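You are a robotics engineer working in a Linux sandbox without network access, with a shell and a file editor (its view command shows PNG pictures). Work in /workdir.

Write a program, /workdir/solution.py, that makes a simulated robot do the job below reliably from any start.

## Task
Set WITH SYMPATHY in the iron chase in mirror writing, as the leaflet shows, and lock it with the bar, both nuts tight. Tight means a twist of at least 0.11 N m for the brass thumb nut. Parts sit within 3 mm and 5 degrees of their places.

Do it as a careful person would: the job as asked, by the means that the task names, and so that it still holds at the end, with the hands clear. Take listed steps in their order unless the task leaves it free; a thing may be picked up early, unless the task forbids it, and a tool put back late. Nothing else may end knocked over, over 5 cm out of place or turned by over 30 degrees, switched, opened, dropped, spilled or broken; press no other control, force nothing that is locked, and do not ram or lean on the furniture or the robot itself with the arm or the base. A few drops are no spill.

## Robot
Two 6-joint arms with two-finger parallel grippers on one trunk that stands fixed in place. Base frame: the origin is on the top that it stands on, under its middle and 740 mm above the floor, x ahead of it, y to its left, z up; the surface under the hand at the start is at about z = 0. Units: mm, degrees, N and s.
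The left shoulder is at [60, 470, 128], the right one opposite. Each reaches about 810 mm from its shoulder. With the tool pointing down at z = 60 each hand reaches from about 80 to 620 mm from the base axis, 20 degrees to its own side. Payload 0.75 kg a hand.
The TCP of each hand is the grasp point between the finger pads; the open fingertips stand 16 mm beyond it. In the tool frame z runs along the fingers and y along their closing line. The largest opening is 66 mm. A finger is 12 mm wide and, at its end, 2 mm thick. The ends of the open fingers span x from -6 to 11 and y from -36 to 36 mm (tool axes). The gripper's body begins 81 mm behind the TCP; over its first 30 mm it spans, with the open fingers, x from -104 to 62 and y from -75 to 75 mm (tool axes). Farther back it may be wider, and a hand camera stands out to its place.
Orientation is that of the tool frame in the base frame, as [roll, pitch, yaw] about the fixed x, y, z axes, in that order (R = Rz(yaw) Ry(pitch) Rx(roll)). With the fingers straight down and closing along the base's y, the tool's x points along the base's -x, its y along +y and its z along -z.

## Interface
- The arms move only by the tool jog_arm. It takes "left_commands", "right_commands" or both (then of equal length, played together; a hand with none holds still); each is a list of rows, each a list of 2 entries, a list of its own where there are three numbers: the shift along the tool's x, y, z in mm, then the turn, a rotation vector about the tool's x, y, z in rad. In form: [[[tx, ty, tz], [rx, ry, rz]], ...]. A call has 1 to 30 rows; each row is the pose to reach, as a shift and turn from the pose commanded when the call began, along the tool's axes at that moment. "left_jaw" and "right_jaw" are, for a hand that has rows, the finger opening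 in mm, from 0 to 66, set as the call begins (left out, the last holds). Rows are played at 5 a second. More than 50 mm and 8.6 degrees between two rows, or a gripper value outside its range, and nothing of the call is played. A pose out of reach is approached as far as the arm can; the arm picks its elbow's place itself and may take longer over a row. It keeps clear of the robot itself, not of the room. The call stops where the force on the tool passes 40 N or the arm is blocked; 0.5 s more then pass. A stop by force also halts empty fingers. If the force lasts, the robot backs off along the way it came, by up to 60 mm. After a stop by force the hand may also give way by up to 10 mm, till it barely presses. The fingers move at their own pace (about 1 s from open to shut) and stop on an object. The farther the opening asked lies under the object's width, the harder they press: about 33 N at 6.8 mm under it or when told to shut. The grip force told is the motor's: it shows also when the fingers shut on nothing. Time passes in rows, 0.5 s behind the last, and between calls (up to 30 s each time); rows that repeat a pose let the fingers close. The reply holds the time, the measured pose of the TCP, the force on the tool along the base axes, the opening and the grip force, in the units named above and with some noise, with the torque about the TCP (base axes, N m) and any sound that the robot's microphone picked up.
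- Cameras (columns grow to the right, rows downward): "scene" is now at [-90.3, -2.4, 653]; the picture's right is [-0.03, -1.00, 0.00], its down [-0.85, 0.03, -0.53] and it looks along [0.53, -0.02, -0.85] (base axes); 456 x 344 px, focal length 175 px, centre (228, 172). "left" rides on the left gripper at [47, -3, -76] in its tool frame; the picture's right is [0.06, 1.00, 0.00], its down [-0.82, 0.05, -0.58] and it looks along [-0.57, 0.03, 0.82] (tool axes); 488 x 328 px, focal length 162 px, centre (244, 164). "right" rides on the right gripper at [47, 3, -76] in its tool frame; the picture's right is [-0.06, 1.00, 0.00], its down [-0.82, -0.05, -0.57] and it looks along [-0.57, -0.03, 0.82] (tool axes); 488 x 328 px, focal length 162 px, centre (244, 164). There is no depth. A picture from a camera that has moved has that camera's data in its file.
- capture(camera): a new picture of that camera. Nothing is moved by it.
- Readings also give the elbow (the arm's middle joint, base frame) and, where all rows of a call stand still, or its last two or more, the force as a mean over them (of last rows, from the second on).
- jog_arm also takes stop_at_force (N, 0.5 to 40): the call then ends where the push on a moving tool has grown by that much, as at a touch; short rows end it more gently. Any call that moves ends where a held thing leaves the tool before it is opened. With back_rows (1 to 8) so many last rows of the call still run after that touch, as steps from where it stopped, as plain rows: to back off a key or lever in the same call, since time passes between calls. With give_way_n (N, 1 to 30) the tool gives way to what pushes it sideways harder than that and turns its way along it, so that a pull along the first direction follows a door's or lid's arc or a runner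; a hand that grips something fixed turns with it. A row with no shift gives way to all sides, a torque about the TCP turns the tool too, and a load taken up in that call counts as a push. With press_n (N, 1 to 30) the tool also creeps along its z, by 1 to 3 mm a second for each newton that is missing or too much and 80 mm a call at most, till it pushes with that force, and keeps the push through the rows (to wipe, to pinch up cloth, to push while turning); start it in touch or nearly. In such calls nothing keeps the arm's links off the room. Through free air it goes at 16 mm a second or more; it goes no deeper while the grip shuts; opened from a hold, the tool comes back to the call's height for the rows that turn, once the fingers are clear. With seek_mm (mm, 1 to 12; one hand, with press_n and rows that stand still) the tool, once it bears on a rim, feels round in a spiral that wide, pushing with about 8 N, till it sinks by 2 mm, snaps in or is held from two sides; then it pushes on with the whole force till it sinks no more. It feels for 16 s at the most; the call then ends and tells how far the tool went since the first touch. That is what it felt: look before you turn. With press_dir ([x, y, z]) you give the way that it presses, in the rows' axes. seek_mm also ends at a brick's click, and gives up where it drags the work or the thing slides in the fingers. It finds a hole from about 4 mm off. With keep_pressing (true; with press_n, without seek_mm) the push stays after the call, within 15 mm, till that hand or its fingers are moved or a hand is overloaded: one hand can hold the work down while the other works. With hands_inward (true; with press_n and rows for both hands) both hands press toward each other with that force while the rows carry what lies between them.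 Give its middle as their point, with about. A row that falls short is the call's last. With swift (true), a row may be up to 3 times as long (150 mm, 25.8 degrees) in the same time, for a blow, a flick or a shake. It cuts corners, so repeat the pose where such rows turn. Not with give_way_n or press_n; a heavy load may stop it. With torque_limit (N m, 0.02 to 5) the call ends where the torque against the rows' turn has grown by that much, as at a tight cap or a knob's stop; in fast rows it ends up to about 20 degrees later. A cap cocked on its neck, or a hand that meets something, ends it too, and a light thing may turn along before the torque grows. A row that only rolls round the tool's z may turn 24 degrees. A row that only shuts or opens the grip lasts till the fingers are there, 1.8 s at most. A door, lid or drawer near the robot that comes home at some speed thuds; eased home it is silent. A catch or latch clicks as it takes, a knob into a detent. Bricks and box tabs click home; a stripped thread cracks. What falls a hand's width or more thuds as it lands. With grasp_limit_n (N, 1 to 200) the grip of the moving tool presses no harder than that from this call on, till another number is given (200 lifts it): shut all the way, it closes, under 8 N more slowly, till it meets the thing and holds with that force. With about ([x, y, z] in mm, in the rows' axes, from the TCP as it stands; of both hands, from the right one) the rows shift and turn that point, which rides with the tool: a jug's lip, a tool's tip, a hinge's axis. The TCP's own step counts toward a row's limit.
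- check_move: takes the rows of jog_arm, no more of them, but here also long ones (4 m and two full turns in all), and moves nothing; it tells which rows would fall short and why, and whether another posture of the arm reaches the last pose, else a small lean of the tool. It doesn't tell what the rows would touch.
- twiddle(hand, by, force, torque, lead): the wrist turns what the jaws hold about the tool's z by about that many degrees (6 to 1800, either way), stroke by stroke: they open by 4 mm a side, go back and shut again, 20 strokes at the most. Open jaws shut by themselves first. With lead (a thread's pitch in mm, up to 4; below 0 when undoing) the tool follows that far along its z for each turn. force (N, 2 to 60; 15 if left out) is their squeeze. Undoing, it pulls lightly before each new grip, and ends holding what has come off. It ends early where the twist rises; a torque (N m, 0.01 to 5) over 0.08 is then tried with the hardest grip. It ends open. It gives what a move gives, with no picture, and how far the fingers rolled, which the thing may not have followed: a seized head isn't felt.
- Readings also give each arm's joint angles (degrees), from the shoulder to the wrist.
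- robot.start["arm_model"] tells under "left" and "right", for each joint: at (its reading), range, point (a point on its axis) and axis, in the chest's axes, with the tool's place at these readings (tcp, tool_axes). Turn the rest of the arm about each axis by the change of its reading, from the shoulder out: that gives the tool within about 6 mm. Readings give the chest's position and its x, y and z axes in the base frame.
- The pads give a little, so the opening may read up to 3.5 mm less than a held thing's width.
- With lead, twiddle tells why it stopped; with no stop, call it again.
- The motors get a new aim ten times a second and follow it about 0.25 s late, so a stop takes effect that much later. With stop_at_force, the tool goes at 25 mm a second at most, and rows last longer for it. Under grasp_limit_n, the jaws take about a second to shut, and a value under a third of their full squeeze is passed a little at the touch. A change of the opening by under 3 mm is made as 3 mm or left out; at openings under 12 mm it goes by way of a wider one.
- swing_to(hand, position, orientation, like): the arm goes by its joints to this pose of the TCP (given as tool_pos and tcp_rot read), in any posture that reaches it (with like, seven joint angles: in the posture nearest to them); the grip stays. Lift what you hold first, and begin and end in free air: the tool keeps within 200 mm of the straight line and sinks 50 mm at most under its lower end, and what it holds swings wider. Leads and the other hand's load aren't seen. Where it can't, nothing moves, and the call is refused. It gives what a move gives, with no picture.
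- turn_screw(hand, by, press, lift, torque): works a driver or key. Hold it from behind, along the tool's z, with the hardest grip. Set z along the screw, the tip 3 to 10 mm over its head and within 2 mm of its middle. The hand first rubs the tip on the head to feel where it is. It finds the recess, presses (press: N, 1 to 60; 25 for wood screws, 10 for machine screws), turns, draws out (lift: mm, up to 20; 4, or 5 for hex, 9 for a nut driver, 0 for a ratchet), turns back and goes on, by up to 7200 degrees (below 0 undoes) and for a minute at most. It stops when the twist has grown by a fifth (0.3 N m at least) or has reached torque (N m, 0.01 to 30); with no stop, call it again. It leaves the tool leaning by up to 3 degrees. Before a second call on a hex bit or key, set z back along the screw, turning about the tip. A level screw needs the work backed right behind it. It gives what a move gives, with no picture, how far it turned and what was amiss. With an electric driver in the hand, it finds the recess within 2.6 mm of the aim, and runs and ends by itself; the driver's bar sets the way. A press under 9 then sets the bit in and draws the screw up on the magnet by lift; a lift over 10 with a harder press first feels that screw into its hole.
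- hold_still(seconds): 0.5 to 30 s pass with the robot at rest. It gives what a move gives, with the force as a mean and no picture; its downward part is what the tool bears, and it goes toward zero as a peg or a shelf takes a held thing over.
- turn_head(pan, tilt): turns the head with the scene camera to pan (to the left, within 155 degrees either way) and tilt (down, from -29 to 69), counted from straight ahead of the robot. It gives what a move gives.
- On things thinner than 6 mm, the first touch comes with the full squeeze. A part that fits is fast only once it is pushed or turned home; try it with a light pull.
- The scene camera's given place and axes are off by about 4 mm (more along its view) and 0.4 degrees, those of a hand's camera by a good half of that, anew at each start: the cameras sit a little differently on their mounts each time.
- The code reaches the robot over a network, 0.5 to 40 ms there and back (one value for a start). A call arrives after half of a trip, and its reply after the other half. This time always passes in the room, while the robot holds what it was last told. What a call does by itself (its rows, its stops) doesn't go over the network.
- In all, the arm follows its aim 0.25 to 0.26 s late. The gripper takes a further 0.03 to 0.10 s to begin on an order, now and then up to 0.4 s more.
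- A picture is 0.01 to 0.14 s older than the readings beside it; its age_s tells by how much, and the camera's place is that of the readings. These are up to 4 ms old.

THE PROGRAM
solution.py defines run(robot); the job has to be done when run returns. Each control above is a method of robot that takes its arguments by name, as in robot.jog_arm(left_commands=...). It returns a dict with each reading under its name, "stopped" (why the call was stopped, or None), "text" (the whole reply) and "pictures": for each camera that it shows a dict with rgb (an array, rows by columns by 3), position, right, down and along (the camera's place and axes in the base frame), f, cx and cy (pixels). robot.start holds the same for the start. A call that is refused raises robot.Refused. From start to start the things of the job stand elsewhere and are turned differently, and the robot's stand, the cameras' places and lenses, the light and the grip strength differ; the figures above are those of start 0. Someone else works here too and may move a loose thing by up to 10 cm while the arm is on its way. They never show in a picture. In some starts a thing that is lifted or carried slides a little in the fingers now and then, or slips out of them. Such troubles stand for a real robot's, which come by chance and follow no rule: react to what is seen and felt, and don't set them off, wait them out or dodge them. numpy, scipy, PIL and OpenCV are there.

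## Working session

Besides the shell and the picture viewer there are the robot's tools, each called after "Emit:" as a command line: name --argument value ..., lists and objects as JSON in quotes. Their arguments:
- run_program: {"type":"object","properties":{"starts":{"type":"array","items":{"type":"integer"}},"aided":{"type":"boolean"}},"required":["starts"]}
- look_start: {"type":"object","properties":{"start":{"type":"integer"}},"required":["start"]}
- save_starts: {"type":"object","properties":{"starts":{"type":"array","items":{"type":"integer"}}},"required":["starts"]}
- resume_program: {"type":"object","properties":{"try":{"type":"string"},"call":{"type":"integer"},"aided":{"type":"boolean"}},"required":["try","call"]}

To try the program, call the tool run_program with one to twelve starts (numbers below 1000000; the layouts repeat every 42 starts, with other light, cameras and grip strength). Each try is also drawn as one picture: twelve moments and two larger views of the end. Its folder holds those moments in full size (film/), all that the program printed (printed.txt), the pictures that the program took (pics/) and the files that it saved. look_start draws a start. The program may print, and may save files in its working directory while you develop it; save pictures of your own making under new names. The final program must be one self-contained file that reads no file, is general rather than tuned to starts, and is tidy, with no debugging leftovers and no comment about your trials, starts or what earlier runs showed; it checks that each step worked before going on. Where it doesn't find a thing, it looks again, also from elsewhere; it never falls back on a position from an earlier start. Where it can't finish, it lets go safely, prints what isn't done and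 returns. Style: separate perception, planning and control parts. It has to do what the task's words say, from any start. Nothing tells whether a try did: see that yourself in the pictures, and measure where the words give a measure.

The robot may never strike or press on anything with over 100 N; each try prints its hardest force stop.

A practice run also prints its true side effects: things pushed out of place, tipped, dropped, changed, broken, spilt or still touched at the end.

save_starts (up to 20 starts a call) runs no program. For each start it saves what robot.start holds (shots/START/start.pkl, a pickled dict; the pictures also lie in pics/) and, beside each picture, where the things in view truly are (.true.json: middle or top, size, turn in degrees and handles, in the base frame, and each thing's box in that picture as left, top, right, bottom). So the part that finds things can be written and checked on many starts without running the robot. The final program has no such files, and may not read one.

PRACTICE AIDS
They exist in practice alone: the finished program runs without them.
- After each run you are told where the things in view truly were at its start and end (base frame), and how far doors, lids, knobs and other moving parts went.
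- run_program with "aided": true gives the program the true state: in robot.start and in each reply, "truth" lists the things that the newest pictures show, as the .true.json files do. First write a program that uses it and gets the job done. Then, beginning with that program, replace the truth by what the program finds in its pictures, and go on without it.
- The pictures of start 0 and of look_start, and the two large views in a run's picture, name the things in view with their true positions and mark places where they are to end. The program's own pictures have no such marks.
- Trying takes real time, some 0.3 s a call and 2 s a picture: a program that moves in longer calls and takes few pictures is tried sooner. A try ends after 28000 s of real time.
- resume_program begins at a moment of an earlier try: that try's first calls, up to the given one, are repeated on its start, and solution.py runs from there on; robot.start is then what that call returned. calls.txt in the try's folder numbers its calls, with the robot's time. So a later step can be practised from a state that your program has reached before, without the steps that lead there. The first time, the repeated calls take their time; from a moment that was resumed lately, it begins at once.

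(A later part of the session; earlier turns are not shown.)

```bash
cd /workdir; cat src/80_job.py
```

```text
class Scout:
    """Moves the hands about and keeps the bench's parts up to date from their pictures."""

    LOW, HIGH = np.array([-225.0, -480.0]), np.array([205.0, 480.0])

    def __init__(self, robot):
        base = inverse(self._find_mat(robot))
        self.bench = Bench()
        self.arms = [Arm(robot, name, base) for name in ('left', 'right')]
        self.planner = Planner(self.bench, self.arms, base)

    @staticmethod
    def _find_mat(robot):
        mat = find_mat(robot.start['pictures']['scene'])
        for pan, tilt in itertools.product((0, 25, -25), (58, 45)):
            if mat is None:
                robot.turn_head(pan=pan, tilt=tilt)
                mat = find_mat(robot.capture(camera='scene')['pictures']['scene'])
        if mat is None:
            raise Trouble('the mat was not found')
        return mat

    def _go(self, arm, goal, **options):
        if not arm.in_step:
            arm.resume_aim()
        if np.linalg.norm(goal[:3, 3] - arm.tool()[:3, 3]) > 150:
            arm.anchor = np.eye(4)
        load = load_points(arm.load.shape, arm.held) if arm.load else None
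        path = (self.planner.route(arm, arm.joints, goal, load, arm.load)
                or self.planner.route(arm, arm.joints, goal, load, arm.load, room=0.1))
        if path is None:
            raise Trouble(f'no free way for the {arm.name} arm')
        arm.parked = False
        arm.follow(path, 50 if arm.load else 70, rest=1, **options)

    def park(self, arm):
        if not arm.parked:
            self._go(arm, arm.calibration.shoulder @ pose(tool_down(0), (250, 0, 90)))
            arm.parked = True

    def travel(self, arm, goal, jaw=None):
        """Takes a hand to a pose through free air, with the other arm out of the way."""
        for other in self.arms:
            if other is not arm:
                self.park(other)
        self._go(arm, goal, **({} if jaw is None else {arm.name + '_jaw': jaw}))

    def back_off(self, arm):
        """Draws a hand out of the parts: an empty one along its fingers, a loaded one straight up."""
        if not arm.in_step:
            arm.resume_aim()
        tool = arm.tool()
        if arm.load:
            rise = SAFE_HEIGHT - 12 - apply(tool @ arm.held, arm.load.shape.corners)[:, 2].min()
            if rise > 0:
                arm.reach(shift(z=min(rise, 15)) @ tool, 8, free=False)
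                arm.follow(arm.line(shift(z=rise) @ tool) + [arm.solve(backed_off(tool))], 20, free=False)
        elif apply(tool, TIP)[2] < SAFE_HEIGHT:
            arm.reach(tool @ shift(z=-12), 7)
            arm.reach(backed_off(tool), rest=1)

    def observe(self, stations):
        """The views from these arms and tool poses."""
        views = []
        for arm in sorted(self.arms, key=lambda arm: arm.parked):
            goals = [tool for taker, tool in stations if taker is arm]
            while goals:
                goals.sort(key=lambda tool: -np.abs((arm.solve(tool) - arm.joints) * (3, 3, 3, 1, 1, 0.8)).max())
                try:
                    self.travel(arm, goals.pop(), 66)
                    views.append(arm.look())
                    say('  view', arm.name, arm.tool()[:3, 3], views[-1].located, len(arm.calibration.sightings), difference(arm.tool(), arm.calibration.tool(arm.joints)) * DD)  #dev
                except Trouble as trouble:
                    say('  view failed', trouble)  #dev
                    self.back_off(arm)
        return views

    def calibrate(self):
        """Lets each arm learn its errors from the mat, starting at a corner, where no grid line can be mistaken."""
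        views = []
        for arm, side in zip(self.arms, (1, -1)):
            for x, y, yaw, tilt in ((-20, 310, 45, 0), (30, 400, -60, -12), (-60, 330, -20, 12), (60, 270, 80, 0)):
                choices = [pose(tool_down(side * (yaw + more) * DEG, tilt * DEG), (x, side * y, 135)) for more in (0, -30, 30, -60)]
                views += self.observe([(arm, tool) for tool in choices if self.planner.strain(arm, tool) < NEVER][:1])
        return views

    def survey(self, low, high, views=()):
        """Looks over the table between two corners, forgets the loose parts that are gone and adds new ones."""
        low, high = np.maximum(low, self.LOW), np.minimum(high, self.HIGH)
        points = lattice(*[np.linspace(a, b, int((b - a) / 35) + 2) for a, b in zip(low, high)], [20.0])
        count = 3 + int(np.prod(high - low) / 26000)
        stations = self.planner.viewpoints(points, UP, count, (120,), (-15, 0, 15, 30), 25 + count * 1.5, views)
        views = list(views) + self.observe(stations)
        if len(views) > count:
            views = [arm.calibration.locate(view.picture, view.opening, False)
                     for arm in self.arms for view in views if view.calibration is arm.calibration]
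        for part in [part for part in self.bench.parts if not part.set and part.shape is not CHASE]:
            if (part.centre[:2] > low).all() and (part.centre[:2] < high).all():
                chosen = views_of(views, part.corners, 7)
                if not chosen or self.bench.fit(part, chosen).match < 0.5:
                    self.bench.parts.remove(part)
        self.bench.discover(views, low, high)
        for part in [part for part in self.bench.parts if not part.sure and not part.studies]:
            self.study(part)
        say('bench', *['\n    ' + desc(part) for part in self.bench.parts])  #dev

    def study(self, part):
        """Looks at a part from several sides and reads it anew; drops it from the bench if nothing is there."""
        faces = np.vstack([np.eye(3), -np.eye(3)])
        normals = faces @ part.frame[:3, :3].T
        shown = normals[:, 2] > -0.5
        points = apply(part.frame, faces * part.shape.half)
        stations = self.planner.viewpoints(points[shown], normals[shown], 3, (80, 110), (-15, 0, 15, 30, 45), 25, part.views)
        views = part.views[-5:] + self.observe(stations)
        say('study', desc(part))  #dev
        self.bench.parts.remove(part)
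        if part.shape.name in BLOCKS:
            found = [self.bench.best_block(views, part.frame, part.shape.half), self.bench.find_block(views, part.centre)]
        else:
            found = [self.bench.fit(Part(part.shape, part.frame), views, (7, 4, 2.5, 1.5))]
        best = max(filter(None, found), key=lambda other: other.gain, default=None)
        say('   ->', *[other and desc(other) for other in found])  #dev
        if best and best.match > 0.42 and self.bench.has_room(best):
            best.studies = part.studies + 1
            self.bench.parts.append(best)

    def search(self, shape, place):
        """Looks for a missing part in ever wider circles."""
        say('search', shape.name, place)  #dev
        count = len(self.bench.parts)
        for radius in (45, 135, 1000):
            radius += shape.half.max() - 15
            self.survey(place[:2] - radius, place[:2] + radius)
            if len(self.bench.parts) > count:
                return

    def lose(self, part, place):
        self.bench.parts.remove(part)
        self.search(part.shape, place)

    def confirm(self, part, view, read):
        """Checks in a close view that a part is still where it was, and that a block is the one it was taken for."""
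        moved = self.bench.track(part, view)
        say('    pick', moved, desc(self.bench.last))  #dev
        if moved is None:
            self.lose(part, part.centre)
        if moved is None or moved > 4:
            raise Trouble(f'the {part.shape.name} was not where it had been seen')
        if read and not self.bench.read_again(part):
            raise Trouble(f'the {part.shape.name} had been misread')
        if read and not part.sure and part.studies < 2:
            self.study(part)
            raise Trouble(f'the {part.shape.name} could not be read')

    def find_again(self, part, view, expected):
        """Measures a part that has just been put down or pushed."""
        part.frame = expected
        self.bench.fit(part, [view], (5, 3, 2, 1.5))
        say('    rest', desc(part), difference(part.frame, expected) * DD)  #dev
        if part.match < 0.55:
            count = len(self.bench.parts)
            self.study(part)
            if len(self.bench.parts) < count:
                self.search(part.shape, expected[:3, 3])
        elif part.shape.name in BLOCKS and not part.sure:
            self.bench.read_again(part)

    def check_chase(self, view):
        """Measures the chase in a view; False if it isn't where it was."""
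        chase, solids = self.bench.chase, self.bench.around(self.bench.chase)
        fits = [fit_edges(Part(CHASE, chase.frame), [view], solids, reaches, (give, give, 1e-3, 1e-5, 1e-5, give / 120))
                for give, reaches in ((0.15, (2, 1.5)), (2, (4, 2.5, 1.5)), (5, (12, 7, 4, 2.5, 1.5)))]
        best = fits[np.argmax([found.gain - doubt for found, doubt in zip(fits, (0, 5, 10))])]
        say('    chase', view.located, fits.index(best), *[f'{f.gain:.0f}' for f in fits], f'm{best.match:.2f}', best.centre[:2], f'{heading(best.frame) / DEG:.2f}')  #dev
        if best.match > 0.45:
            self.bench.move(chase, best.frame)
        return best.match > 0.45

    def find_chase(self):
        """Finds the chase after it has been moved, with what is set in it."""
        old = self.bench.chase
        filling = [part for part in self.bench.parts if part.set]
        self.bench.parts = [part for part in self.bench.parts if part not in filling + [old]]
        self.survey(old.centre[:2] - 220, old.centre[:2] + 220)
        new = (self.bench.of(CHASE) or [old])[0]
        self.bench.parts = [part for part in self.bench.parts if not within(part, new)] + filling + [old]
        self.bench.move(old, new.frame)


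def within(part, chase):
    return (np.abs(apply(inverse(chase.frame), part.centre))[:2] < CHASE_HALF[:2]).all()


class Setter:
    """Picks the parts and sets them in the chase."""

    def __init__(self, scout):
        self.scout, self.bench, self.planner = scout, scout.bench, scout.planner
        self.filled, self.started = [None] * len(SLOTS), {}

    def offset(self, part, index):
        """A part's shift and turn from its place, in the chase's axes."""
        frame = inverse(self.bench.chase.frame) @ part.frame
        steps = [difference(frame @ turned, SLOTS[index].frame) for turned in symmetries(part.shape)]
        return min(steps, key=lambda step: abs(step[5])) * (1, 1, 1, 1, 1, part.shape is not NUT)

    def is_placed(self, part, index):
        """Whether a part lies so near its place that what follows will bring it home."""
        x, y, z, *angles = self.offset(part, index)
        if part.shape is NUT:
            return np.hypot(x, y) < 2.5 and -2 < z < 9 and np.linalg.norm(angles) < 10 * DEG
        if part.shape is STRIP:
            return -30 < x < 3 and abs(y) < 4 and part.flat and abs(z) < 2 and abs(angles[2]) < 10 * DEG
        if part.shape is BAR:
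            return np.hypot(x, y) < 2 and z + STUD_Y * abs(angles[0]) < 3
        closing = SLOTS[index + 1].shape is not STRIP and SLOTS[index + 1].spare < 10
        return -3.5 < x < 2 and -2 < y < (1.3 if closing else 3.5) and z < 2 and np.linalg.norm(angles) < 4 * DEG

    def mark_set(self, part, index):
        say('HOME', index, part.shape.name, self.offset(part, index) * DD, 't', max(arm.reply['clock'] for arm in self.scout.arms), f'cpu {time.process_time():.0f}')  #dev
        self.filled[index], part.set = part, True

    def enclose(self, arm, goal):
        """Brings open fingers round a part."""
        arm.reach(goal @ shift(z=-22))
        arm.settle(goal @ shift(z=-22), 1.2, 3, 3)
        arm.creep(goal)
        rep(arm, '    at', goal)  #dev
        if arm.miss(goal) > 5 or arm.settle(goal, 0.9, 0.7, 5) > 2.5:
            raise Trouble('the fingers did not get round a part')

    def take(self, move):
        """Checks that the part is as expected, grips it and lifts it."""
        part, (_, arm, grasp, opening) = move.part, move.pick
        self.scout.travel(arm, backed_off(part.frame @ grasp.hold), opening)
        KIND[0] = 'pick'  #dev
        self.scout.confirm(part, arm.look(), move.rest is None and part.shape.name in BLOCKS)
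        self.enclose(arm, part.frame @ grasp.hold)
        arm.set_jaw(0)
        rep(arm, '    shut', part.frame @ grasp.hold)  #dev
        if not -4.5 < arm.opening - grasp.width < 1.5:
            arm.set_jaw(opening)
            raise Trouble(f'the grip on the {part.shape.name} failed')
        held = inverse(arm.tool()) @ part.frame
        held = nudged(held, np.r_[0, -held[1, 3], 0, np.cross(held[:3, :3] @ grasp.hold[:3, 1], (0, 1, 0))])
        arm.load, arm.held, part.views = part, held, []
        self.scout.back_off(arm)

    def check_load(self, arm):
        """Measures in a new picture how the part sits in the fingers. Returns the view."""
        KIND[0] = 'held'  #dev
        view, part = arm.look(), arm.load
        tool, tries = arm.tool(), []
        for reaches, spread in (((4, 2.5, 1.5), (1, 0.3, 1.2, 0.01, 0.1, 0.015)),
                                ((12, 8, 4, 2.5, 1.5), (3, 0.3, 3, 0.01, 0.2, 0.015))):
            if not tries or tries[0].match < 0.6:
                tries.append(fit_edges(Part(part.shape, part.frame), [view], [], reaches, spread, tool[:3, :3]))
        best = max(tries, key=lambda found: found.gain)
        say('    held', f'm{best.match:.2f} n{best.support:.0f}', tries.index(best), difference(inverse(tool) @ best.frame, arm.held) * DD, arm.opening)  #dev
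        if best.match < 0.4:
            raise Trouble(f'the {part.shape.name} is not seen in the fingers')
        part.frame, arm.held = best.frame, inverse(tool) @ best.frame
        return view

    def let_go(self, arm, spare=11):
        part = arm.load
        part.frame, part.flat = arm.tool() @ arm.held, False
        arm.load = None
        arm.set_jaw(arm.opening + spare)
        self.scout.back_off(arm)

    def check_rest(self, arm, part, expected):
        KIND[0] = 'rest'  #dev
        view = arm.look()
        if within(part, self.bench.chase):
            self.scout.check_chase(view)
        self.scout.find_again(part, view, expected)

    def lay_down(self, arm, target, rest):
        part = arm.load
        self.scout.travel(arm, shift(z=55) @ target @ inverse(arm.held))
        with contextlib.suppress(Trouble):
            self.check_load(arm)
        goal = shift(z=1) @ target @ inverse(arm.held)
        arm.reach(shift(z=14) @ goal)
        arm.creep(goal)
        rep(arm, '    down', goal)  #dev
        self.let_go(arm)
        self.check_rest(arm, part, rest)

    def _tool(self, arm, target, x, y, z, roll=0.0):
        """The tool's pose that has the load so far from a target, in the chase's axes."""
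        return self.bench.chase.frame @ nudged(target, np.array([x, y, z, roll, 0, 0])) @ inverse(arm.held)

    def _aim(self, arm):
        if not self.scout.check_chase(self.check_load(arm)):
            raise Trouble('the chase is not where it was')

    def _bring(self, arm, target, *offset, limit=3.0, give=3.0):
        """Creeps with the load to an offset from a target; it must get there within a limit."""
        goal = self._tool(arm, target, *offset)
        arm.creep(goal, 4)
        rep(arm, '    bring' + str(np.round(offset[:3], 1)), goal)  #dev
        if arm.miss(goal, give) > limit:
            raise Trouble(f'the {arm.load.shape.name} met something on its way')

    def set_block(self, arm, index, target):
        """Lowers a block beside its place and slides it against the back and its neighbour.

        The last of a row has no room beside it: it slides in from the front, along the side wall."""
        spare, front = SLOTS[index].spare, -BLOCK_DEPTH
        neighbour = index > 0 and SLOTS[index - 1].shape is not STRIP
        gap = max(self.offset(self.filled[index - 1], index - 1)[1], 0) if neighbour else 0
        if spare > 10:
            way = [(-4, gap + 4, 3), (1.5, gap + 3, 6), (1.2, -2.2, 6)]
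        else:
            way = [(front - 4, spare - 4, 3), (front - 3, spare + 1.5, 6), (front + 5, spare + 1, 3.8),
                   (1.5, spare + 0.6, 6), (1, spare / 2, 6)]
        self.scout.travel(arm, self._tool(arm, target, *way[0][:2], 45))
        self._aim(arm)
        arm.reach(self._tool(arm, target, *way[0][:2], 28), 12)
        for x, y, limit in way:
            self._bring(arm, target, x, y, 1.5, limit=limit)
        self.let_go(arm)

    def set_strip(self, arm, index, target):
        """Dips one end of a strip in, touches the wall with it, and lays the strip a finger's room from the type."""
        back = min(SLOTS[index].spare - 1.3, 15)
        entry, roll = -back + 3 * (back < 15), 3 * DEG
        self.scout.travel(arm, self._tool(arm, target, entry, 3.5, 45))
        self._aim(arm)
        arm.reach(self._tool(arm, target, entry, 3.5, 30, roll), 12)
        self._bring(arm, target, entry, 3.5, 13.5, roll)
        self._bring(arm, target, entry, -2.3, 13.5, roll, limit=6)
        self._bring(arm, target, -back, -1, 3, limit=4)
        self.let_go(arm, 5)

    def push_strip(self, part, index):
        """Pushes a strip that lies in the chase up to the type, which packs the row."""
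        choice = self.planner.push(SLOTS[index])
        if choice is None:
            raise Trouble('the strip is out of reach')
        arm, tool = choice[0], inverse(self.bench.chase.frame) @ choice[1]
        self.scout.travel(arm, backed_off(self.bench.chase.frame @ shift(-15) @ tool), PUSH_OPENING)
        self.check_rest(arm, part, part.frame)
        if part not in self.bench.parts or not self.is_placed(part, index):
            raise Trouble('the strip does not lie flat in the chase')
        chase, behind = self.bench.chase.frame, self.offset(part, index)[0] - 7
        arm.reach(chase @ shift(behind, 0, 16) @ tool)
        for ahead in (behind, 5.5, -5):
            arm.creep(chase @ shift(ahead) @ tool)
            rep(arm, '    push', chase @ tool)  #dev
        self.scout.back_off(arm)
        self.check_rest(arm, part, chase @ SLOTS[index].frame)
        step = self.offset(part, index)
        for k in range(index):  #dev
            if self.filled[k] and self.filled[k].shape is not STRIP and k > index - 9:  #dev
                b = fit_edges(Part(self.filled[k].shape, self.filled[k].frame), part.views[-1:], self.bench.around(self.filled[k]), (4, 2.5, 1.5), FLAT)  #dev
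                say('      row', k, f'm{b.match:.2f} n{b.support:.0f}', self.offset(b, k)[[0, 1, 5]] * (1, 1, 57.3))  #dev
        if part in self.bench.parts and part.flat and step[0] - STRIP_HALF[1] * abs(step[5]) > -1.2:
            self.mark_set(part, index)

    def thread_on(self, arm, target, holes):
        """Brings the load's holes over the studs and lowers it a little, again and again till they are in."""
        above = STUD_TOP - target[2, 3] + arm.load.shape.half[2]
        feet = np.array([(0, y, -arm.load.shape.half[2]) for y in holes])
        self.scout.travel(arm, self._tool(arm, target, 0, 0, above + 22))
        self._aim(arm)
        for attempt in range(14):
            dither = rz(2.4 * attempt)[:2, 0] * 0.5 * max(attempt - 2, 0) ** 0.5
            arm.reach(self._tool(arm, target, *dither, above + 4), 6)
            self._aim(arm)
            arm.settle(self._tool(arm, target, *dither, above + 3), 0.4, 1.5)
            rep(arm, '    over', self._tool(arm, target, *dither, above + 3))  #dev
            arm.creep(self._tool(arm, target, *dither, above - 5), 2)
            rep(arm, '    peck', self._tool(arm, target, *dither, above))  #dev
            self._aim(arm)
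            holes_at = apply(inverse(self.bench.chase.frame) @ arm.load.frame, feet)
            say('    holes', (holes_at - (STUD_X, 0, STUD_TOP)).ravel())  #dev
            if holes_at[:, 2].max() < STUD_TOP - 1.7:
                return
        raise Trouble(f'the {arm.load.shape.name} would not go on')

    def set_bar(self, arm, index, target):
        """Threads the bar on the studs, dips one end in, touches the wall with it and lowers the other."""
        self.thread_on(arm, target, (-STUD_Y, STUD_Y))
        for x, y, z, roll in ((0, 2, 18, 3), (0, 2, 14, 3), (-0.5, -2, 14, 3), (-0.5, -1.5, 7, 0)):
            self._bring(arm, target, x, y, z, roll * DEG, limit=3.5)
        self.let_go(arm, 5)

    def set_nut(self, arm, index, target):
        self.thread_on(arm, target, (0,))
        nut, arm.load = arm.load, None
        nut.set, self.started[index] = True, [nut, 0.0]
        self.turn_nut(arm, index)

    def _hold_nut(self, index, yaw):
        """The tool's pose on a started nut, which has sunk by the thread's pitch of 1 mm for each turn."""
        nut, turned = self.started[index]
        nut.frame = self.bench.chase.frame @ shift(z=max(THREAD - turned / (2 * np.pi), 0)) @ SLOTS[index].frame
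        return nut.frame @ pose(rz(yaw)) @ NUT_HOLD

    def _swivel(self, arm, index, angle, **options):
        """Takes the hand clockwise round a nut's axis. Returns the last pose aimed at."""
        start = heading(inverse(self._hold_nut(index, 0) @ inverse(NUT_HOLD)) @ arm.tool() @ inverse(NUT_HOLD))
        tools = [self._hold_nut(index, start - part) for part in np.linspace(0, angle, 2 + int(abs(angle) / (15 * DEG)))[1:]]
        arm.follow([arm.solve(tool) for tool in tools], 70, free=False, **options)
        return tools[-1]

    def _stroke(self, arm, index, end):
        """Turns a gripped nut till the wrist's roll is at an end, by small steps near the bar. True if it is tight."""
        twists = [0.0]
        while arm.joints[5] < end - 3 * DEG:
            start, free_run = arm.joints[5], THREAD * 2 * np.pi - self.started[index][1]
            angle = min(end - start, max(free_run, (4 if twists[-1] > 0.05 else 10) * DEG))
            goal = self._swivel(arm, index, angle, **({'torque_limit': 0.15} if angle > 20 * DEG else {}))
            self.started[index][1] += arm.joints[5] - start
            twists.append(arm.twist())
            rep(arm, f'      turn {self.started[index][1] / DEG:.0f} tw {twists[-1]:.2f} {arm.reply[arm.name + "_torque"][2]}', goal)  #dev
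            if twists[-1] > 0.24 or max(twists[:-3], default=0) > max(0.13, max(twists[-3:]) - 0.01):
                return True
        return False

    def turn_nut(self, arm, index):
        """Screws down the nut between the fingers, stroke by stroke."""
        low, high = arm.roll_range()
        say('    range', low / DEG, high / DEG, arm.joints / DEG)  #dev
        while not self._stroke(arm, index, high):
            if self.started[index][1] > 9 * 2 * np.pi:
                raise Trouble('the nut does not get tight')
            arm.set_jaw(NUT_OPENING)
            goal = self._swivel(arm, index, low - arm.joints[5])
            rep(arm, '    back', goal)  #dev
            arm.settle(goal, 1.2, 1.5, 3)
            arm.set_jaw(0)
            rep(arm, '    shut', goal)  #dev
            if arm.opening < 23:
                raise Trouble('the grip on the nut failed')
        arm.set_jaw(NUT_OPENING)
        self.scout.back_off(arm)
        view, nut = arm.look(), self.started[index][0]
        self.scout.check_chase(view)
        seen = fit_edges(Part(NUT, nut.frame), [view], self.bench.around(nut), (5, 3, 2, 1.5), (0.3, 0.3, 4, 1e-4, 1e-4, 1e-4))
        say('    nut', seen.match, self.offset(seen, index) * DD)  #dev
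        self.mark_set(nut, index)

    def fill(self, index):
        """Does the next step toward having a slot filled."""
        slot, chase = SLOTS[index], self.bench.chase
        loose = [part for part in self.bench.of(slot.shape) if not part.set]
        for part in loose:
            if self.is_placed(part, index):
                return {STRIP: self.push_strip}.get(slot.shape, self.mark_set)(part, index)
        inside = [part for part in self.bench.parts if not part.set and part is not chase and within(part, chase)]
        strays = [part for part in inside if part not in loose]
        parts = [part for part in loose if part in inside] or [part for part in loose if part.sure] or loose
        if strays or not parts:
            return self.carry(self.planner.relay(strays[0]), index) if strays else self.look_for(slot.shape, index)
        self.carry(self.planner.next_move(parts, [chase.frame @ slot.frame @ turned for turned in symmetries(slot.shape)]), index)

    def carry(self, move, index):
        if move is None:
            raise Trouble('no way was found to grip a part')
        part, arm, origin = move.part, move.pick.arm, move.part.frame
        say(f'move {index} {desc(part)} {arm.name} cost {move.cost:.1f} open {move.pick.opening} tilt {lean(part.frame @ move.pick.grasp.hold @ pose(ry(np.pi))) / DEG:.0f}', 'direct' if move.rest is None else move.target[:3, 3])  #dev
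        target = inverse(self.bench.chase.frame) @ move.target
        try:
            self.take(move)
            if move.rest is not None:
                return self.lay_down(arm, move.target, move.rest)
            {STRIP: self.set_strip, BAR: self.set_bar, NUT: self.set_nut}.get(part.shape, self.set_block)(arm, index, target)
            if part.shape is not NUT:
                self.check_rest(arm, part, part.frame if part.shape is STRIP else self.bench.chase.frame @ target)
        except Trouble as trouble:
            say('trouble', trouble)  #dev
            self.planner.failures.append((arm, origin @ move.pick.grasp.hold))
            if arm.load:
                self.put_back(arm, origin)
            raise

    def put_back(self, arm, origin):
        """After trouble, takes what a hand still holds back to where it lay, or looks for what it has lost."""
        part = arm.load
        for _ in range(3):
            with contextlib.suppress(Trouble):
                arm.set_jaw(0)
                if arm.opening < 5:
                    break
                self.scout.back_off(arm)
                self.lay_down(arm, origin, origin)
            if not arm.load:
                return
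        place = arm.tool()[:3, 3]
        self.empty_hand(arm)
        self.scout.lose(part, place)

    def empty_hand(self, arm):
        """Lowers what a hand may hold straight down, lets go of it and backs off."""
        if arm.load and arm.opening > 5:
            bottom = apply(arm.tool() @ arm.held, arm.load.shape.corners)[:, 2].min()
            with contextlib.suppress(Trouble):
                arm.creep(shift(z=self.bench.level(arm.tool()[:3, 3]) - bottom) @ arm.tool())
        if arm.load:
            arm.load = None
            arm.set_jaw(arm.opening + 10)
        self.scout.back_off(arm)

    def look_for(self, shape, index):
        """Looks closer at the parts that may have been misread, turns them up, or else looks everywhere."""
        doubtful = [part for part in self.bench.parts if not part.set and part.shape is not CHASE
                    and (not part.sure or len(self.bench.of(part.shape)) > NEEDED[part.shape])]
        part = min(doubtful, key=lambda part: part.studies, default=None)
        if part and part.studies < 2:
            self.scout.study(part)
        elif part and not part.sure and part.studies < 4 and lean(part.frame) > 45 * DEG:
            part.studies += 1
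            self.carry(self.planner.relay(part), index)
        else:
            self.scout.survey(self.scout.LOW, self.scout.HIGH)

    def work(self):
        steps = collections.Counter()
        for k in range(START[0]): self.filled[k] = False  #dev
        while None in self.filled:
            index = self.filled.index(None)
            if index >= STOP[0]: return  #dev
            steps[index] += 1
            if steps[index] > 16:
                raise Trouble(f'the {SLOTS[index].shape.name} could not be set')
            try:
                self.fill(index)
            except Trouble as trouble:
                say('TROUBLE', trouble)  #dev
                for arm in self.scout.arms:
                    with contextlib.suppress(Trouble):
                        self.empty_hand(arm)


def run(robot):
    robot = Logged(robot)  #dev
    scout = Scout(robot)
    try:
        scout.survey(scout.LOW, scout.HIGH, scout.calibrate())
        Setter(scout).work()
    except Trouble as trouble:
        print('Not done:', trouble)
    for arm in scout.arms:
        scout.park(arm)
```

```bash
cd /workdir; cat src/10_geometry.py src/20_shapes.py src/70_arm.py
```

```text
"""Sets WITH SYMPATHY in the iron chase in mirror writing and locks it with the bar and both nuts.

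All places are in the mat's frame: origin on the table under the mat's middle, x away from the robot,
z up; lengths in mm, angles in rad. The file has four parts: shapes, perception, planning and control.
"""
import collections
import contextlib
import functools
import itertools

import cv2
import numpy as np
from scipy import ndimage
from scipy.spatial.transform import Rotation

DEG = np.pi / 180
UP = np.array([0.0, 0.0, 1.0])


# ======================================================================================================
# Shapes
# ======================================================================================================

def rx(a):
    c, s = np.cos(a), np.sin(a)
    return np.array([[1, 0, 0], [0, c, -s], [0, s, c]])


def ry(a):
    c, s = np.cos(a), np.sin(a)
    return np.array([[c, 0, s], [0, 1, 0], [-s, 0, c]])


def rz(a):
    c, s = np.cos(a), np.sin(a)
    return np.array([[c, -s, 0], [s, c, 0], [0, 0, 1]])


def turn(vector):
    return cv2.Rodrigues(np.array(vector, float))[0]


def turn_vector(rotation):
    return Rotation.from_matrix(rotation).as_rotvec()


def pose(rotation=None, position=(0, 0, 0)):
    result = np.eye(4)
    if rotation is not None:
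        result[:3, :3] = rotation
    result[:3, 3] = position
    return result


def shift(x=0.0, y=0.0, z=0.0):
    return pose(position=(x, y, z))


def inverse(frame):
    return pose(frame[:3, :3].T, -frame[:3, :3].T @ frame[:3, 3])


def apply(frame, points):
    return np.asarray(points) @ frame[:3, :3].T + frame[:3, 3]


def nudged(frame, step):
    """The frame shifted by step[:3] and turned about its own origin by step[3:6], in outer axes."""
    return pose(turn(step[3:6]) @ frame[:3, :3], frame[:3, 3] + step[:3])


def difference(frame, other):
    """The step that nudges other into frame."""
    return np.r_[frame[:3, 3] - other[:3, 3], turn_vector(frame[:3, :3] @ other[:3, :3].T)]


def heading(frame):
    return np.arctan2(frame[1, 0], frame[0, 0])


def lean(frame):
    return np.arccos(np.clip(frame[2, 2], -1, 1))


def unit(vectors):
    return vectors / np.maximum(np.linalg.norm(vectors, axis=-1, keepdims=True), 1e-9)


def lattice(*axes):
    return np.stack(np.meshgrid(*axes, indexing='ij'), -1).reshape(-1, len(axes))


def tool_down(yaw, tilt=0.0):
    """Tool axes with the fingers down and the camera looking along yaw; tilt leans the tips that way."""
    return rz(yaw) @ ry(np.pi - tilt)


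MAT_HALF = np.array([139.0, 399.0])
MAT_TOP = 11.0
GRID_PITCH = 20.0

HIDDEN, MAT, PLAIN, STEEL, WOOD, BRASS = range(6)
ANY_TINT, REDDER, YELLOWER, DARKER = np.array([[0, 0, 0], [1, -1, 0], [0.5, 0.5, -1], [-0.3, -0.3, -0.3]])

# Sizes are those of the outlines in a picture; the rounded edges make the wood a little larger than that.
BLOCK_DEPTH, BLOCK_HEIGHT, GLYPH_HEIGHT, ROUNDING = 29.8, 23.0, 2.4, 0.25
BLOCK_WIDTHS = {'butterfly': 44.4, 'W': 28.9, 'I': 11.7, 'T': 18.9, 'H': 21.9,
                'S': 17.9, 'Y': 20.85, 'M': 27.0, 'P': 19.5, 'A': 22.85}
ROWS = (['butterfly', *'WITH', 'butterfly'], [*'SYMPATHY'])

# The mirrored glyphs as x, y pairs, clockwise, holes counter-clockwise; of a symmetric one the right half.
GLYPHS = {
    'butterfly': ['1.8 5.1 7.5 8.5 12.7 9.9 17.4 10.1 19.7 8.4 18.7 5.7 13.7 1.7 10.4 -2.7 9 -6.9 3 -9.4'],
    'W': ['2.1 12.2 5.7 -3.5 8.9 12.2 12.6 12.2 7.8 -12.2 3.5 -12.2 0.1 4'],
    'I': ['2.7 12.3 2.7 -12.3'],
    'T': ['8 12.5 8 8.4 2 8.4 2 -12.3'],
    'H': ['4.9 2.6 4.9 12.3 9.4 12.3 9.4 -12.3 4.9 -12.3 4.9 -1.8'],
    'Y': ['0.1 2.6 4.4 12.3 8.8 12.3 2 -2.2 2 -12.3'],
    'M': ['0.1 -5 5.6 12.2 11.7 12.2 11.7 -12.1 7.7 -12.1 7.7 5 1.7 -12.1'],
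    'A': ['2.3 12.3 9.9 -12.3 5.6 -12.3 3.9 -6.4', '2.6 -2.1 0.1 6.5'],
    'S': ['-0.5 12.2 3.6 11.4 5.8 8.8 6.4 4.5 4.9 0.7 -2.2 -2.9 -3.6 -5.4 -2.4 -8 0.2 -8.6 2.2 -7.9 3.3 -5.5 7.1 -5.5 '
          '5.4 -10.3 1.3 -12.4 -4 -11.7 -6.7 -8.9 -7.6 -5 -6.1 -0.6 1.3 3.2 2.8 5.5 1.9 7.9 -1.5 8.4 -3.2 5.9 -6.8 5.9 '
          '-4.9 10.7'],
    'P': ['7.9 12.3 7.9 -12.3 3.8 -12.3 3.8 -3.2 -1.5 -3.2 -4.8 -2.3 -7.1 0.5 -7.9 4.6 -7.1 8.7 -4.8 11.5 -1.5 12.3',
          '3.8 8.2 -1.3 8.2 -3.2 6.8 -3.7 4.6 -3.2 2.3 -1.3 0.9 3.8 0.9'],
}

# The chase's x axis points to its closed wall; heights count from its middle.
CHASE_HALF = np.array([65.2, 99.1, 9.3])
CHASE_BACK, CHASE_SIDE, CHASE_FLOOR = 52.6, 86.4, -3.0
STUD_X, STUD_Y, STUD_TOP, THREAD = -47.5, 55.0, 20.7, 5.7
STRIP_HALF = np.array([6.75, 85.25, 6.4])
BAR_HALF = np.array([11.0, 85.5, 7.5])
NUT_HALF = np.array([12.8, 12.8, 10.5])


def rectangle(x, y):
    return np.array([[x, y], [x, -y], [-x, -y], [-x, y]])


def circle(radius, sides, centre=(0, 0)):
    angles = np.arange(sides) * 2 * np.pi / sides
    return np.c_[np.sin(angles), np.cos(angles)] * radius / np.cos(np.pi / sides) ** 0.5 + centre


def edge(start, end, first, second, outward, tint, least=0.02):
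    """Samples of an edge that shows where both normals face the eye, with more of the tint on its inner side."""
    length = np.linalg.norm(end - start)
    count = int(np.ceil(length / (2.5 + length / 40))) if length > 1 else 0
    places = (np.arange(count)[:, None] + 0.5) / max(count, 1)
    places = 0.5 + (places - 0.5) * max(1 - 1.5 / (length + 1e-9), 0)
    rest = np.r_[(end - start) / max(count, 1), first, second, outward, tint, least]
    return np.c_[start + (end - start) * places, np.tile(rest, (count, 1))]


def sides_of(polygon):
    corners = np.c_[polygon, np.zeros(len(polygon))]
    ends = np.roll(corners, -1, axis=0)
    normals = unit(np.cross(UP, ends - corners))
    return zip(corners, ends, normals, np.roll(normals, 1, axis=0))


def prism(polygon, low, high, tint, crease=ANY_TINT):
    """The outline and the creases of an upright prism."""
    edges = []
    for start, end, side, before in sides_of(polygon):
        meetings = [(start + high * UP, end + high * UP, UP, side), (start + low * UP, end + low * UP, -UP, side),
                    (start + low * UP, start + high * UP, before, side)]
        for a, b, first, second in meetings:
            edges += [edge(a, b, first, -second, second, tint, 0), edge(a, b, -first, second, first, tint, 0)]
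            if first @ second < 0.5:
                edges.append(edge(a, b, first, second, second, crease, 0.15))
    return edges


def relief(polygon, low, high, tint, up=UP):
    """The outline of a figure that stands out of a face, or lies in it."""
    return [edge(start + height * UP, end + height * UP, up, sign * side, side, tint, 0)
            for start, end, side, _ in sides_of(polygon) for height, sign in ((low, 1), (high, -1))]


class Shape:
    """A part's size, colour class, solid boxes (centre and half size) and edges."""

    def __init__(self, name, half, colour, edges, boxes=None):
        self.name, self.half, self.colour = name, np.array(half, float), colour
        self.boxes = np.array([(np.zeros(3), half)] if boxes is None else boxes, float)
        self.corners = lattice(*[(-1, 1)] * 3) * self.half
        self.edges = np.vstack(edges)


def block_shape(name):
    half = np.array([BLOCK_WIDTHS[name], BLOCK_DEPTH, BLOCK_HEIGHT]) / 2
    shoulder = half[2] - GLYPH_HEIGHT
    outlines = [np.array(text.split(), float).reshape(-1, 2) for text in GLYPHS[name]]
    outlines = [np.vstack([line, line[::-1] * (-1, 1)]) if line[:, 0].min() > 0 else line for line in outlines]
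    edges = prism(rectangle(*half[:2]), -half[2], shoulder, YELLOWER)
    edges += [part for line in outlines for part in relief(line, shoulder, half[2], -YELLOWER)]
    shape = Shape(name, half, WOOD, edges, [(-GLYPH_HEIGHT / 2 * UP, half - GLYPH_HEIGHT / 2 * UP)])
    canvas = np.zeros((32 * 8, 48 * 8), np.float32)
    cv2.fillPoly(canvas, [np.round((line + (24, 16)) * 8 - 0.5).astype(np.int32) for line in outlines], 1)
    shape.ink = cv2.resize(cv2.GaussianBlur(canvas, (0, 0), 10), (48, 32), interpolation=cv2.INTER_AREA).T.ravel()
    return shape


def chase_shape():
    x, y, z = CHASE_HALF
    rim = np.array([[x, y], [x, -y], [-x, -y], [-x, -CHASE_SIDE], [CHASE_BACK, -CHASE_SIDE],
                    [CHASE_BACK, CHASE_SIDE], [-x, CHASE_SIDE], [-x, y]])
    edges = []
    for index, (start, end, side, _) in enumerate(sides_of(rim)):
        outer = index not in (3, 4, 5)
        edges += [edge(start + z * UP, end + z * UP, UP, -side, side, REDDER if outer else ANY_TINT),
                  edge(start + z * UP, end + z * UP, UP, side, side, ANY_TINT, 0.15)]
        foot = -z * UP if outer else CHASE_FLOOR * UP
        edges.append(edge(start + foot, end + foot, UP, side, side, ANY_TINT, 0.15))
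    lip = np.array([[-x, -CHASE_SIDE, CHASE_FLOOR], [-x, CHASE_SIDE, CHASE_FLOOR]])
    edges.append(edge(*lip, UP, UP, np.array([-1, 0, 0]), ANY_TINT))
    wall = (y - CHASE_SIDE) / 2
    boxes = [((0, 0, (CHASE_FLOOR - z) / 2), (x, y, (CHASE_FLOOR + z) / 2)), ((x - wall, 0, 0), (wall, y, z))]
    for sign in (-1, 1):
        boxes += [((0, sign * (y - wall), 0), (x, wall, z)), ((STUD_X, sign * STUD_Y, STUD_TOP - 12), (3, 3, 12))]
    return Shape('chase', CHASE_HALF, STEEL, edges, boxes)


def bar_shape():
    edges = prism(rectangle(*BAR_HALF[:2]), -BAR_HALF[2], BAR_HALF[2], ANY_TINT)
    for sign, face in itertools.product((-1, 1), (-1, 1)):
        edges += relief(circle(3.3, 10, (0, sign * STUD_Y)), face * BAR_HALF[2], face * BAR_HALF[2], DARKER, face * UP)
    return Shape('bar', BAR_HALF, STEEL, edges)


def nut_shape():
    radius, _, top = NUT_HALF
    edges = prism(circle(radius, 24), top - 12, top, YELLOWER, YELLOWER) + relief(circle(3, 10), top, top, DARKER)
    boxes = [((0, 0, top - 6), (0.8 * radius, 0.8 * radius, 6)), ((0, 0, 0), (5, 5, top))]
    return Shape('nut', NUT_HALF, BRASS, edges, boxes)


BLOCKS = {name: block_shape(name) for name in BLOCK_WIDTHS}
STRIP = Shape('strip', STRIP_HALF, WOOD, prism(rectangle(*STRIP_HALF[:2]), -STRIP_HALF[2], STRIP_HALF[2], REDDER))
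CHASE, BAR, NUT = chase_shape(), bar_shape(), nut_shape()

# A finger's outline as the hand camera sees it, in tool axes; y counts from the half opening.
TIP = np.array([3.8, 0.0, 16.1])
FINGER = np.array([[-17.1, 4.5, -28.9], [-1.25, 0.1, 16.1], [8.85, 0.1, 16.1], [8.85, 2.1, 15], [14.5, 14.55, -13],
                   [29, 16, -47.5], [29, 90, -47.5], [-9, 90, -90], [-40, 10, -90]])


def fingers_shape(opening):
    edges = []
    for side in (-1, 1):
        outline = (FINGER + (0, opening / 2, 0)) * (1, side, 1)
        for index, outward in ((0, (0, -side, 0)), (1, (0, -side, 0)), (3, (1, 0, 1))):
            edges.append(edge(*outline[index:index + 2], -UP, -UP, np.array(outward), DARKER))
    return Shape('fingers', np.zeros(3), HIDDEN, edges)


class Part:
    """A thing of the job and its pose."""

    def __init__(self, shape, frame):
        self.shape, self.frame = shape, frame
        self.match = self.gain = self.support = 0.0
        self.views, self.information = [], None
        self.flat = self.set = self.sure = False
        self.studies = 0

    @property
    def centre(self):
        return self.frame[:3, 3]

    @property
    def corners(self):
        return apply(self.frame, self.shape.corners)

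    def solids(self):
        return [(self.frame @ shift(*centre), half) for centre, half in self.shape.boxes]


MAT_SOLID = (shift(z=MAT_TOP / 2), np.r_[MAT_HALF + 1, MAT_TOP / 2])
LEAFLET_SOLID = (shift(160, -40) @ pose(ry(14 * DEG)) @ shift(60, 0, 130), np.array([60, 240, 150]))
Slot = collections.namedtuple('Slot', 'shape frame spare')


def lay_out():
    """The parts' places in the chase in the leaflet's order, with the room left beside each."""
    slots, x, depth, width = [], CHASE_BACK, BLOCK_DEPTH + ROUNDING, 2 * (STRIP_HALF[0] + ROUNDING)
    for row in ROWS:
        y = -CHASE_SIDE
        for shape in map(BLOCKS.get, row):
            y += 2 * shape.half[0] + ROUNDING / 2
            middle = x - depth / 2, y - shape.half[0], CHASE_FLOOR + shape.half[2]
            slots.append(Slot(shape, pose(rz(-np.pi / 2), middle), CHASE_SIDE - y))
        x -= depth + width
        slots.append(Slot(STRIP, shift(x + width / 2, 0, CHASE_FLOOR + STRIP_HALF[2]), x - STUD_X - 3))
    slots.append(Slot(BAR, shift(STUD_X, 0, CHASE_FLOOR + BAR_HALF[2]), 0))
    nut_height = CHASE_FLOOR + 2 * BAR_HALF[2] + NUT_HALF[2]
    return slots + [Slot(NUT, shift(STUD_X, y, nut_height), 0) for y in (-STUD_Y, STUD_Y)]


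def symmetries(shape):
    step = 30 if shape is NUT else 180 if shape in (STRIP, BAR, BLOCKS['I']) else 360
    return [pose(rz(yaw * DEG)) for yaw in range(0, 360, step)]


SLOTS = lay_out()
NEEDED = collections.Counter([CHASE] + [slot.shape for slot in SLOTS])


# ======================================================================================================
# Control
# ======================================================================================================

class Trouble(Exception):
    """A step didn't go as planned."""


class Arm:
    """Moves one arm to true poses, allowing for its calibration and its joints' sag and friction."""

    def __init__(self, robot, name, base):
        self.robot, self.name = robot, name
        start, picture = robot.start, robot.start['pictures'][name]
        self.chain = Chain(start['arm_model'][name], start['chest position'])
        self.joints, self.opening = self.chain.solve(self.chain.start), start[name + '_opening']
        self.calibration = Calibration(self.chain, base, inverse(self.chain.start) @ reported_pose(picture),
                                       (picture['f'], picture['cx'], picture['cy']), self.joints)
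        self.aim = self.joints.copy()
        self.bias = np.zeros(6)
        self.anchor = np.eye(4)
        self.reply = start
        self.in_step = self.parked = False
        self.load = self.held = None

    def tool_at(self, joints):
        return self.anchor @ self.calibration.tool(joints)

    def tool(self):
        return self.tool_at(self.joints)

    def solve(self, tool):
        return self.calibration.joints(inverse(self.anchor) @ tool)

    def _read(self, reply):
        rotation = Rotation.from_euler('xyz', reply[self.name + '_tcp_rot'], degrees=True).as_matrix()
        joints = self.chain.solve(pose(rotation, reply[self.name + '_tool_pos']))
        self.joints = self.joints if np.isnan(joints).any() else joints
        self.opening, self.reply = reply[self.name + '_opening'], reply

    def _lag(self, joints, direction):
        """Where the joints come to rest, counted from their aim, after moving in these directions."""
        load = np.sin(joints[1])
        sag = np.array([0, 0.6 + 0.65 * load, 0.52, 0, -0.04, 0])
        friction = np.array([0.13, 0.44 + 0.47 * load, 0.38, 0.13, 0.19, 0.18])
        return (sag - direction * friction) * DEG + self.bias

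    def resume_aim(self):
        """After a stop the commanded pose isn't known; this sets it anew where the arm stands."""
        aim = self.joints - self._lag(self.joints, 0)
        frame = self.chain.forward(aim)
        angles = Rotation.from_matrix(frame[:3, :3]).as_euler('xyz', degrees=True)
        try:
            self._read(self.robot.swing_to(hand=self.name, position=frame[:3, 3].tolist(), orientation=angles.tolist(),
                                           like=self.reply[self.name + '_joint angles']))
            self.aim, self.in_step = aim, True
        except self.robot.Refused:
            pass

    def _rows(self, aims):
        """The rows for these aims; their turns run on past half a circle."""
        origin, rows, last = inverse(self.chain.forward(self.aim)), [], np.zeros(3)
        for aim in aims:
            step = origin @ self.chain.forward(aim)
            vector = turn_vector(step[:3, :3])
            last = min(vector, vector - 2 * np.pi * unit(vector), key=lambda choice: np.linalg.norm(choice - last))
            rows.append([step[:3, 3].tolist(), last.tolist()])
        return {self.name + '_commands': rows}

    def permits(self, path):
        """Asks the robot whether the arm stays clear of its own body on a path that comes near it."""
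        if min(self.chain.links(joints)[2][-1, 0] for joints in path) > 290:
            return True
        some = [path[index] for index in np.unique(np.linspace(0, len(path) - 1, 29).round().astype(int))]
        try:
            reply = self.robot.check_move(**self._rows([joints - self._lag(joints, 0) for joints in some]))
        except self.robot.Refused:
            return True
        return 'fall short' not in reply['text']

    def play(self, aims, **options):
        """Plays a list of joint aims as rows."""
        for first in range(0, len(aims), 30):
            batch = aims[first:first + 30]
            try:
                self._read(self.robot.jog_arm(**self._rows(batch), **options))
            except self.robot.Refused as refusal:
                raise Trouble(f'a move of the {self.name} arm was refused: {refusal}')
            self.aim = batch[-1]
            if self.reply['stopped'] or 'out of reach' in self.reply['text']:
                self.aim, self.in_step = self.joints, False
                raise Trouble(f"the {self.name} arm was stopped: {self.reply['stopped'] or 'out of reach'}")

    def follow(self, path, step=70.0, free=True, rest=0, **options):
        """Goes through the postures of a path, at most step mm a row, starting and ending gently."""
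        corners = [self.joints] + list(path)
        dense = np.vstack([np.linspace(a, b, 10, endpoint=False) for a, b in zip(corners, corners[1:])] + [corners[-1]])
        frames = [self.chain.forward(joints) for joints in dense]
        gaps = np.array([difference(b, a) for a, b in zip(frames, frames[1:])])
        lengths = np.maximum(np.linalg.norm(gaps[:, :3], axis=1), 230 * np.linalg.norm(gaps[:, 3:], axis=1))
        along = np.r_[0, np.cumsum(lengths + 1e-6)]
        count = int(np.ceil(along[-1] / step + 0.8))
        speeds = np.minimum(1, np.minimum(np.arange(1, count + 1) * 0.6, np.arange(count, 0, -1) * 0.4))
        marks = np.cumsum(speeds) / speeds.sum() * along[-1]
        postures = np.array([np.interp(marks, along, column) for column in dense.T]).T
        direction, aims = np.zeros(6), []
        for before, after in zip([self.joints] + list(postures), postures):
            direction = np.clip(direction + (after - before) / (0.08 * DEG), -1, 1)
            aims.append(after - self._lag(after, direction))
        self.play(aims + aims[-1:] * rest, swift=step > 22, **options)
        if free:
            moved = np.abs(direction) > 0.9
            self.bias += 0.3 * moved * np.clip(self.joints - postures[-1], -0.5 * DEG, 0.5 * DEG)

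    def line(self, target):
        """The postures along the straight way from the tool's pose to a target."""
        start = self.tool()
        gap = difference(target, start)
        count = 1 + int(max(np.linalg.norm(gap[:3]) / 15, np.linalg.norm(gap[3:]) / (8 * DEG)))
        path = [self.solve(nudged(start, gap * i / count)) for i in range(1, count + 1)]
        if self.chain.slack(np.array(path)).min() < -6 * DEG:
            raise Trouble(f'the {self.name} arm cannot reach that far')
        return path

    def reach(self, target, step=20.0, **options):
        self.follow(self.line(target), step, **options)

    def creep(self, target, step=5.0):
        """A slow straight move that may end in touch with something."""
        self.reach(target, step, free=False, stop_at_force=22)

    def miss(self, target, give=0.0):
        """How far the tool is from a pose; heights within give count as right."""
        gap = difference(target, self.tool())
        return max(np.hypot(np.linalg.norm(gap[:2]), max(abs(gap[2]) - give, 0)), 55 * np.linalg.norm(gap[3:]))

    def settle(self, target, tolerance, give=0.5, tries=6):
        """Closes in on a near pose: joints that are well off are made to slip, the others to creep."""
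        for _ in range(tries):
            goal = self.solve(shift(z=np.clip((self.tool() - target)[2, 3], -give / 2, give / 2)) @ target)
            if np.isnan(goal).any() or self.miss(target, give) < tolerance:
                break
            push = np.clip((goal - self.joints) / (0.1 * DEG), -1, 1)
            kick, rest = goal - self._lag(goal, push), goal - self._lag(goal, 0)
            self.play([(self.aim + kick) / 2, kick, kick, (kick + rest) / 2, rest, rest])
            self.bias += 0.3 * (np.abs(push) == 1) * np.clip(self.joints - goal, -0.3 * DEG, 0.3 * DEG)
            rep(self, '      settle', target)  #dev
        return self.miss(target, give)

    def set_jaw(self, width):
        """Moves the fingers while the joints are aimed so that they neither press nor slip."""
        if not self.in_step:
            self.resume_aim()
        rest = self.joints - self._lag(self.joints, 0)
        self.play([(self.aim + rest) / 2, rest])
        self.play([rest] * 2, **{self.name + '_jaw': float(np.clip(width, 0, 66))})

    def roll_range(self):
        """How far the wrist can roll each way where it stands."""
        ends = []
        for limit in (-165 * DEG, 165 * DEG):
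            paths = [np.linspace(self.joints, np.r_[self.joints[:5], angle], 20)
                     for angle in np.linspace(limit, self.joints[5], 10)]
            ends.append(next(filter(self.permits, paths), paths[-1])[-1, 5])
        return ends

    def twist(self):
        """The torque on the wrist's roll in N m, from how far that joint trails its aim, less its friction."""
        return 0.145 * ((self.aim[5] - self.joints[5]) / DEG - 0.4)

    def look(self):
        """Takes a hand picture; where the mat places it, that also corrects the tool's pose nearby."""
        picture = self.robot.capture(camera=self.name)['pictures'][self.name]
        view = self.calibration.locate(picture, self.opening, self.load is None)
        self.joints = view.joints
        self.anchor = view.frame @ inverse(self.calibration.tool(view.joints) @ self.calibration.mount)
        if self.load:
            self.load.frame = self.tool() @ self.held
        self.robot.note('view', hand=self.name, frame=view.frame, lens=view.lens, located=view.located, kind=KIND[0], mount=self.calibration.mount, opening=self.opening)  #dev
        return view
```

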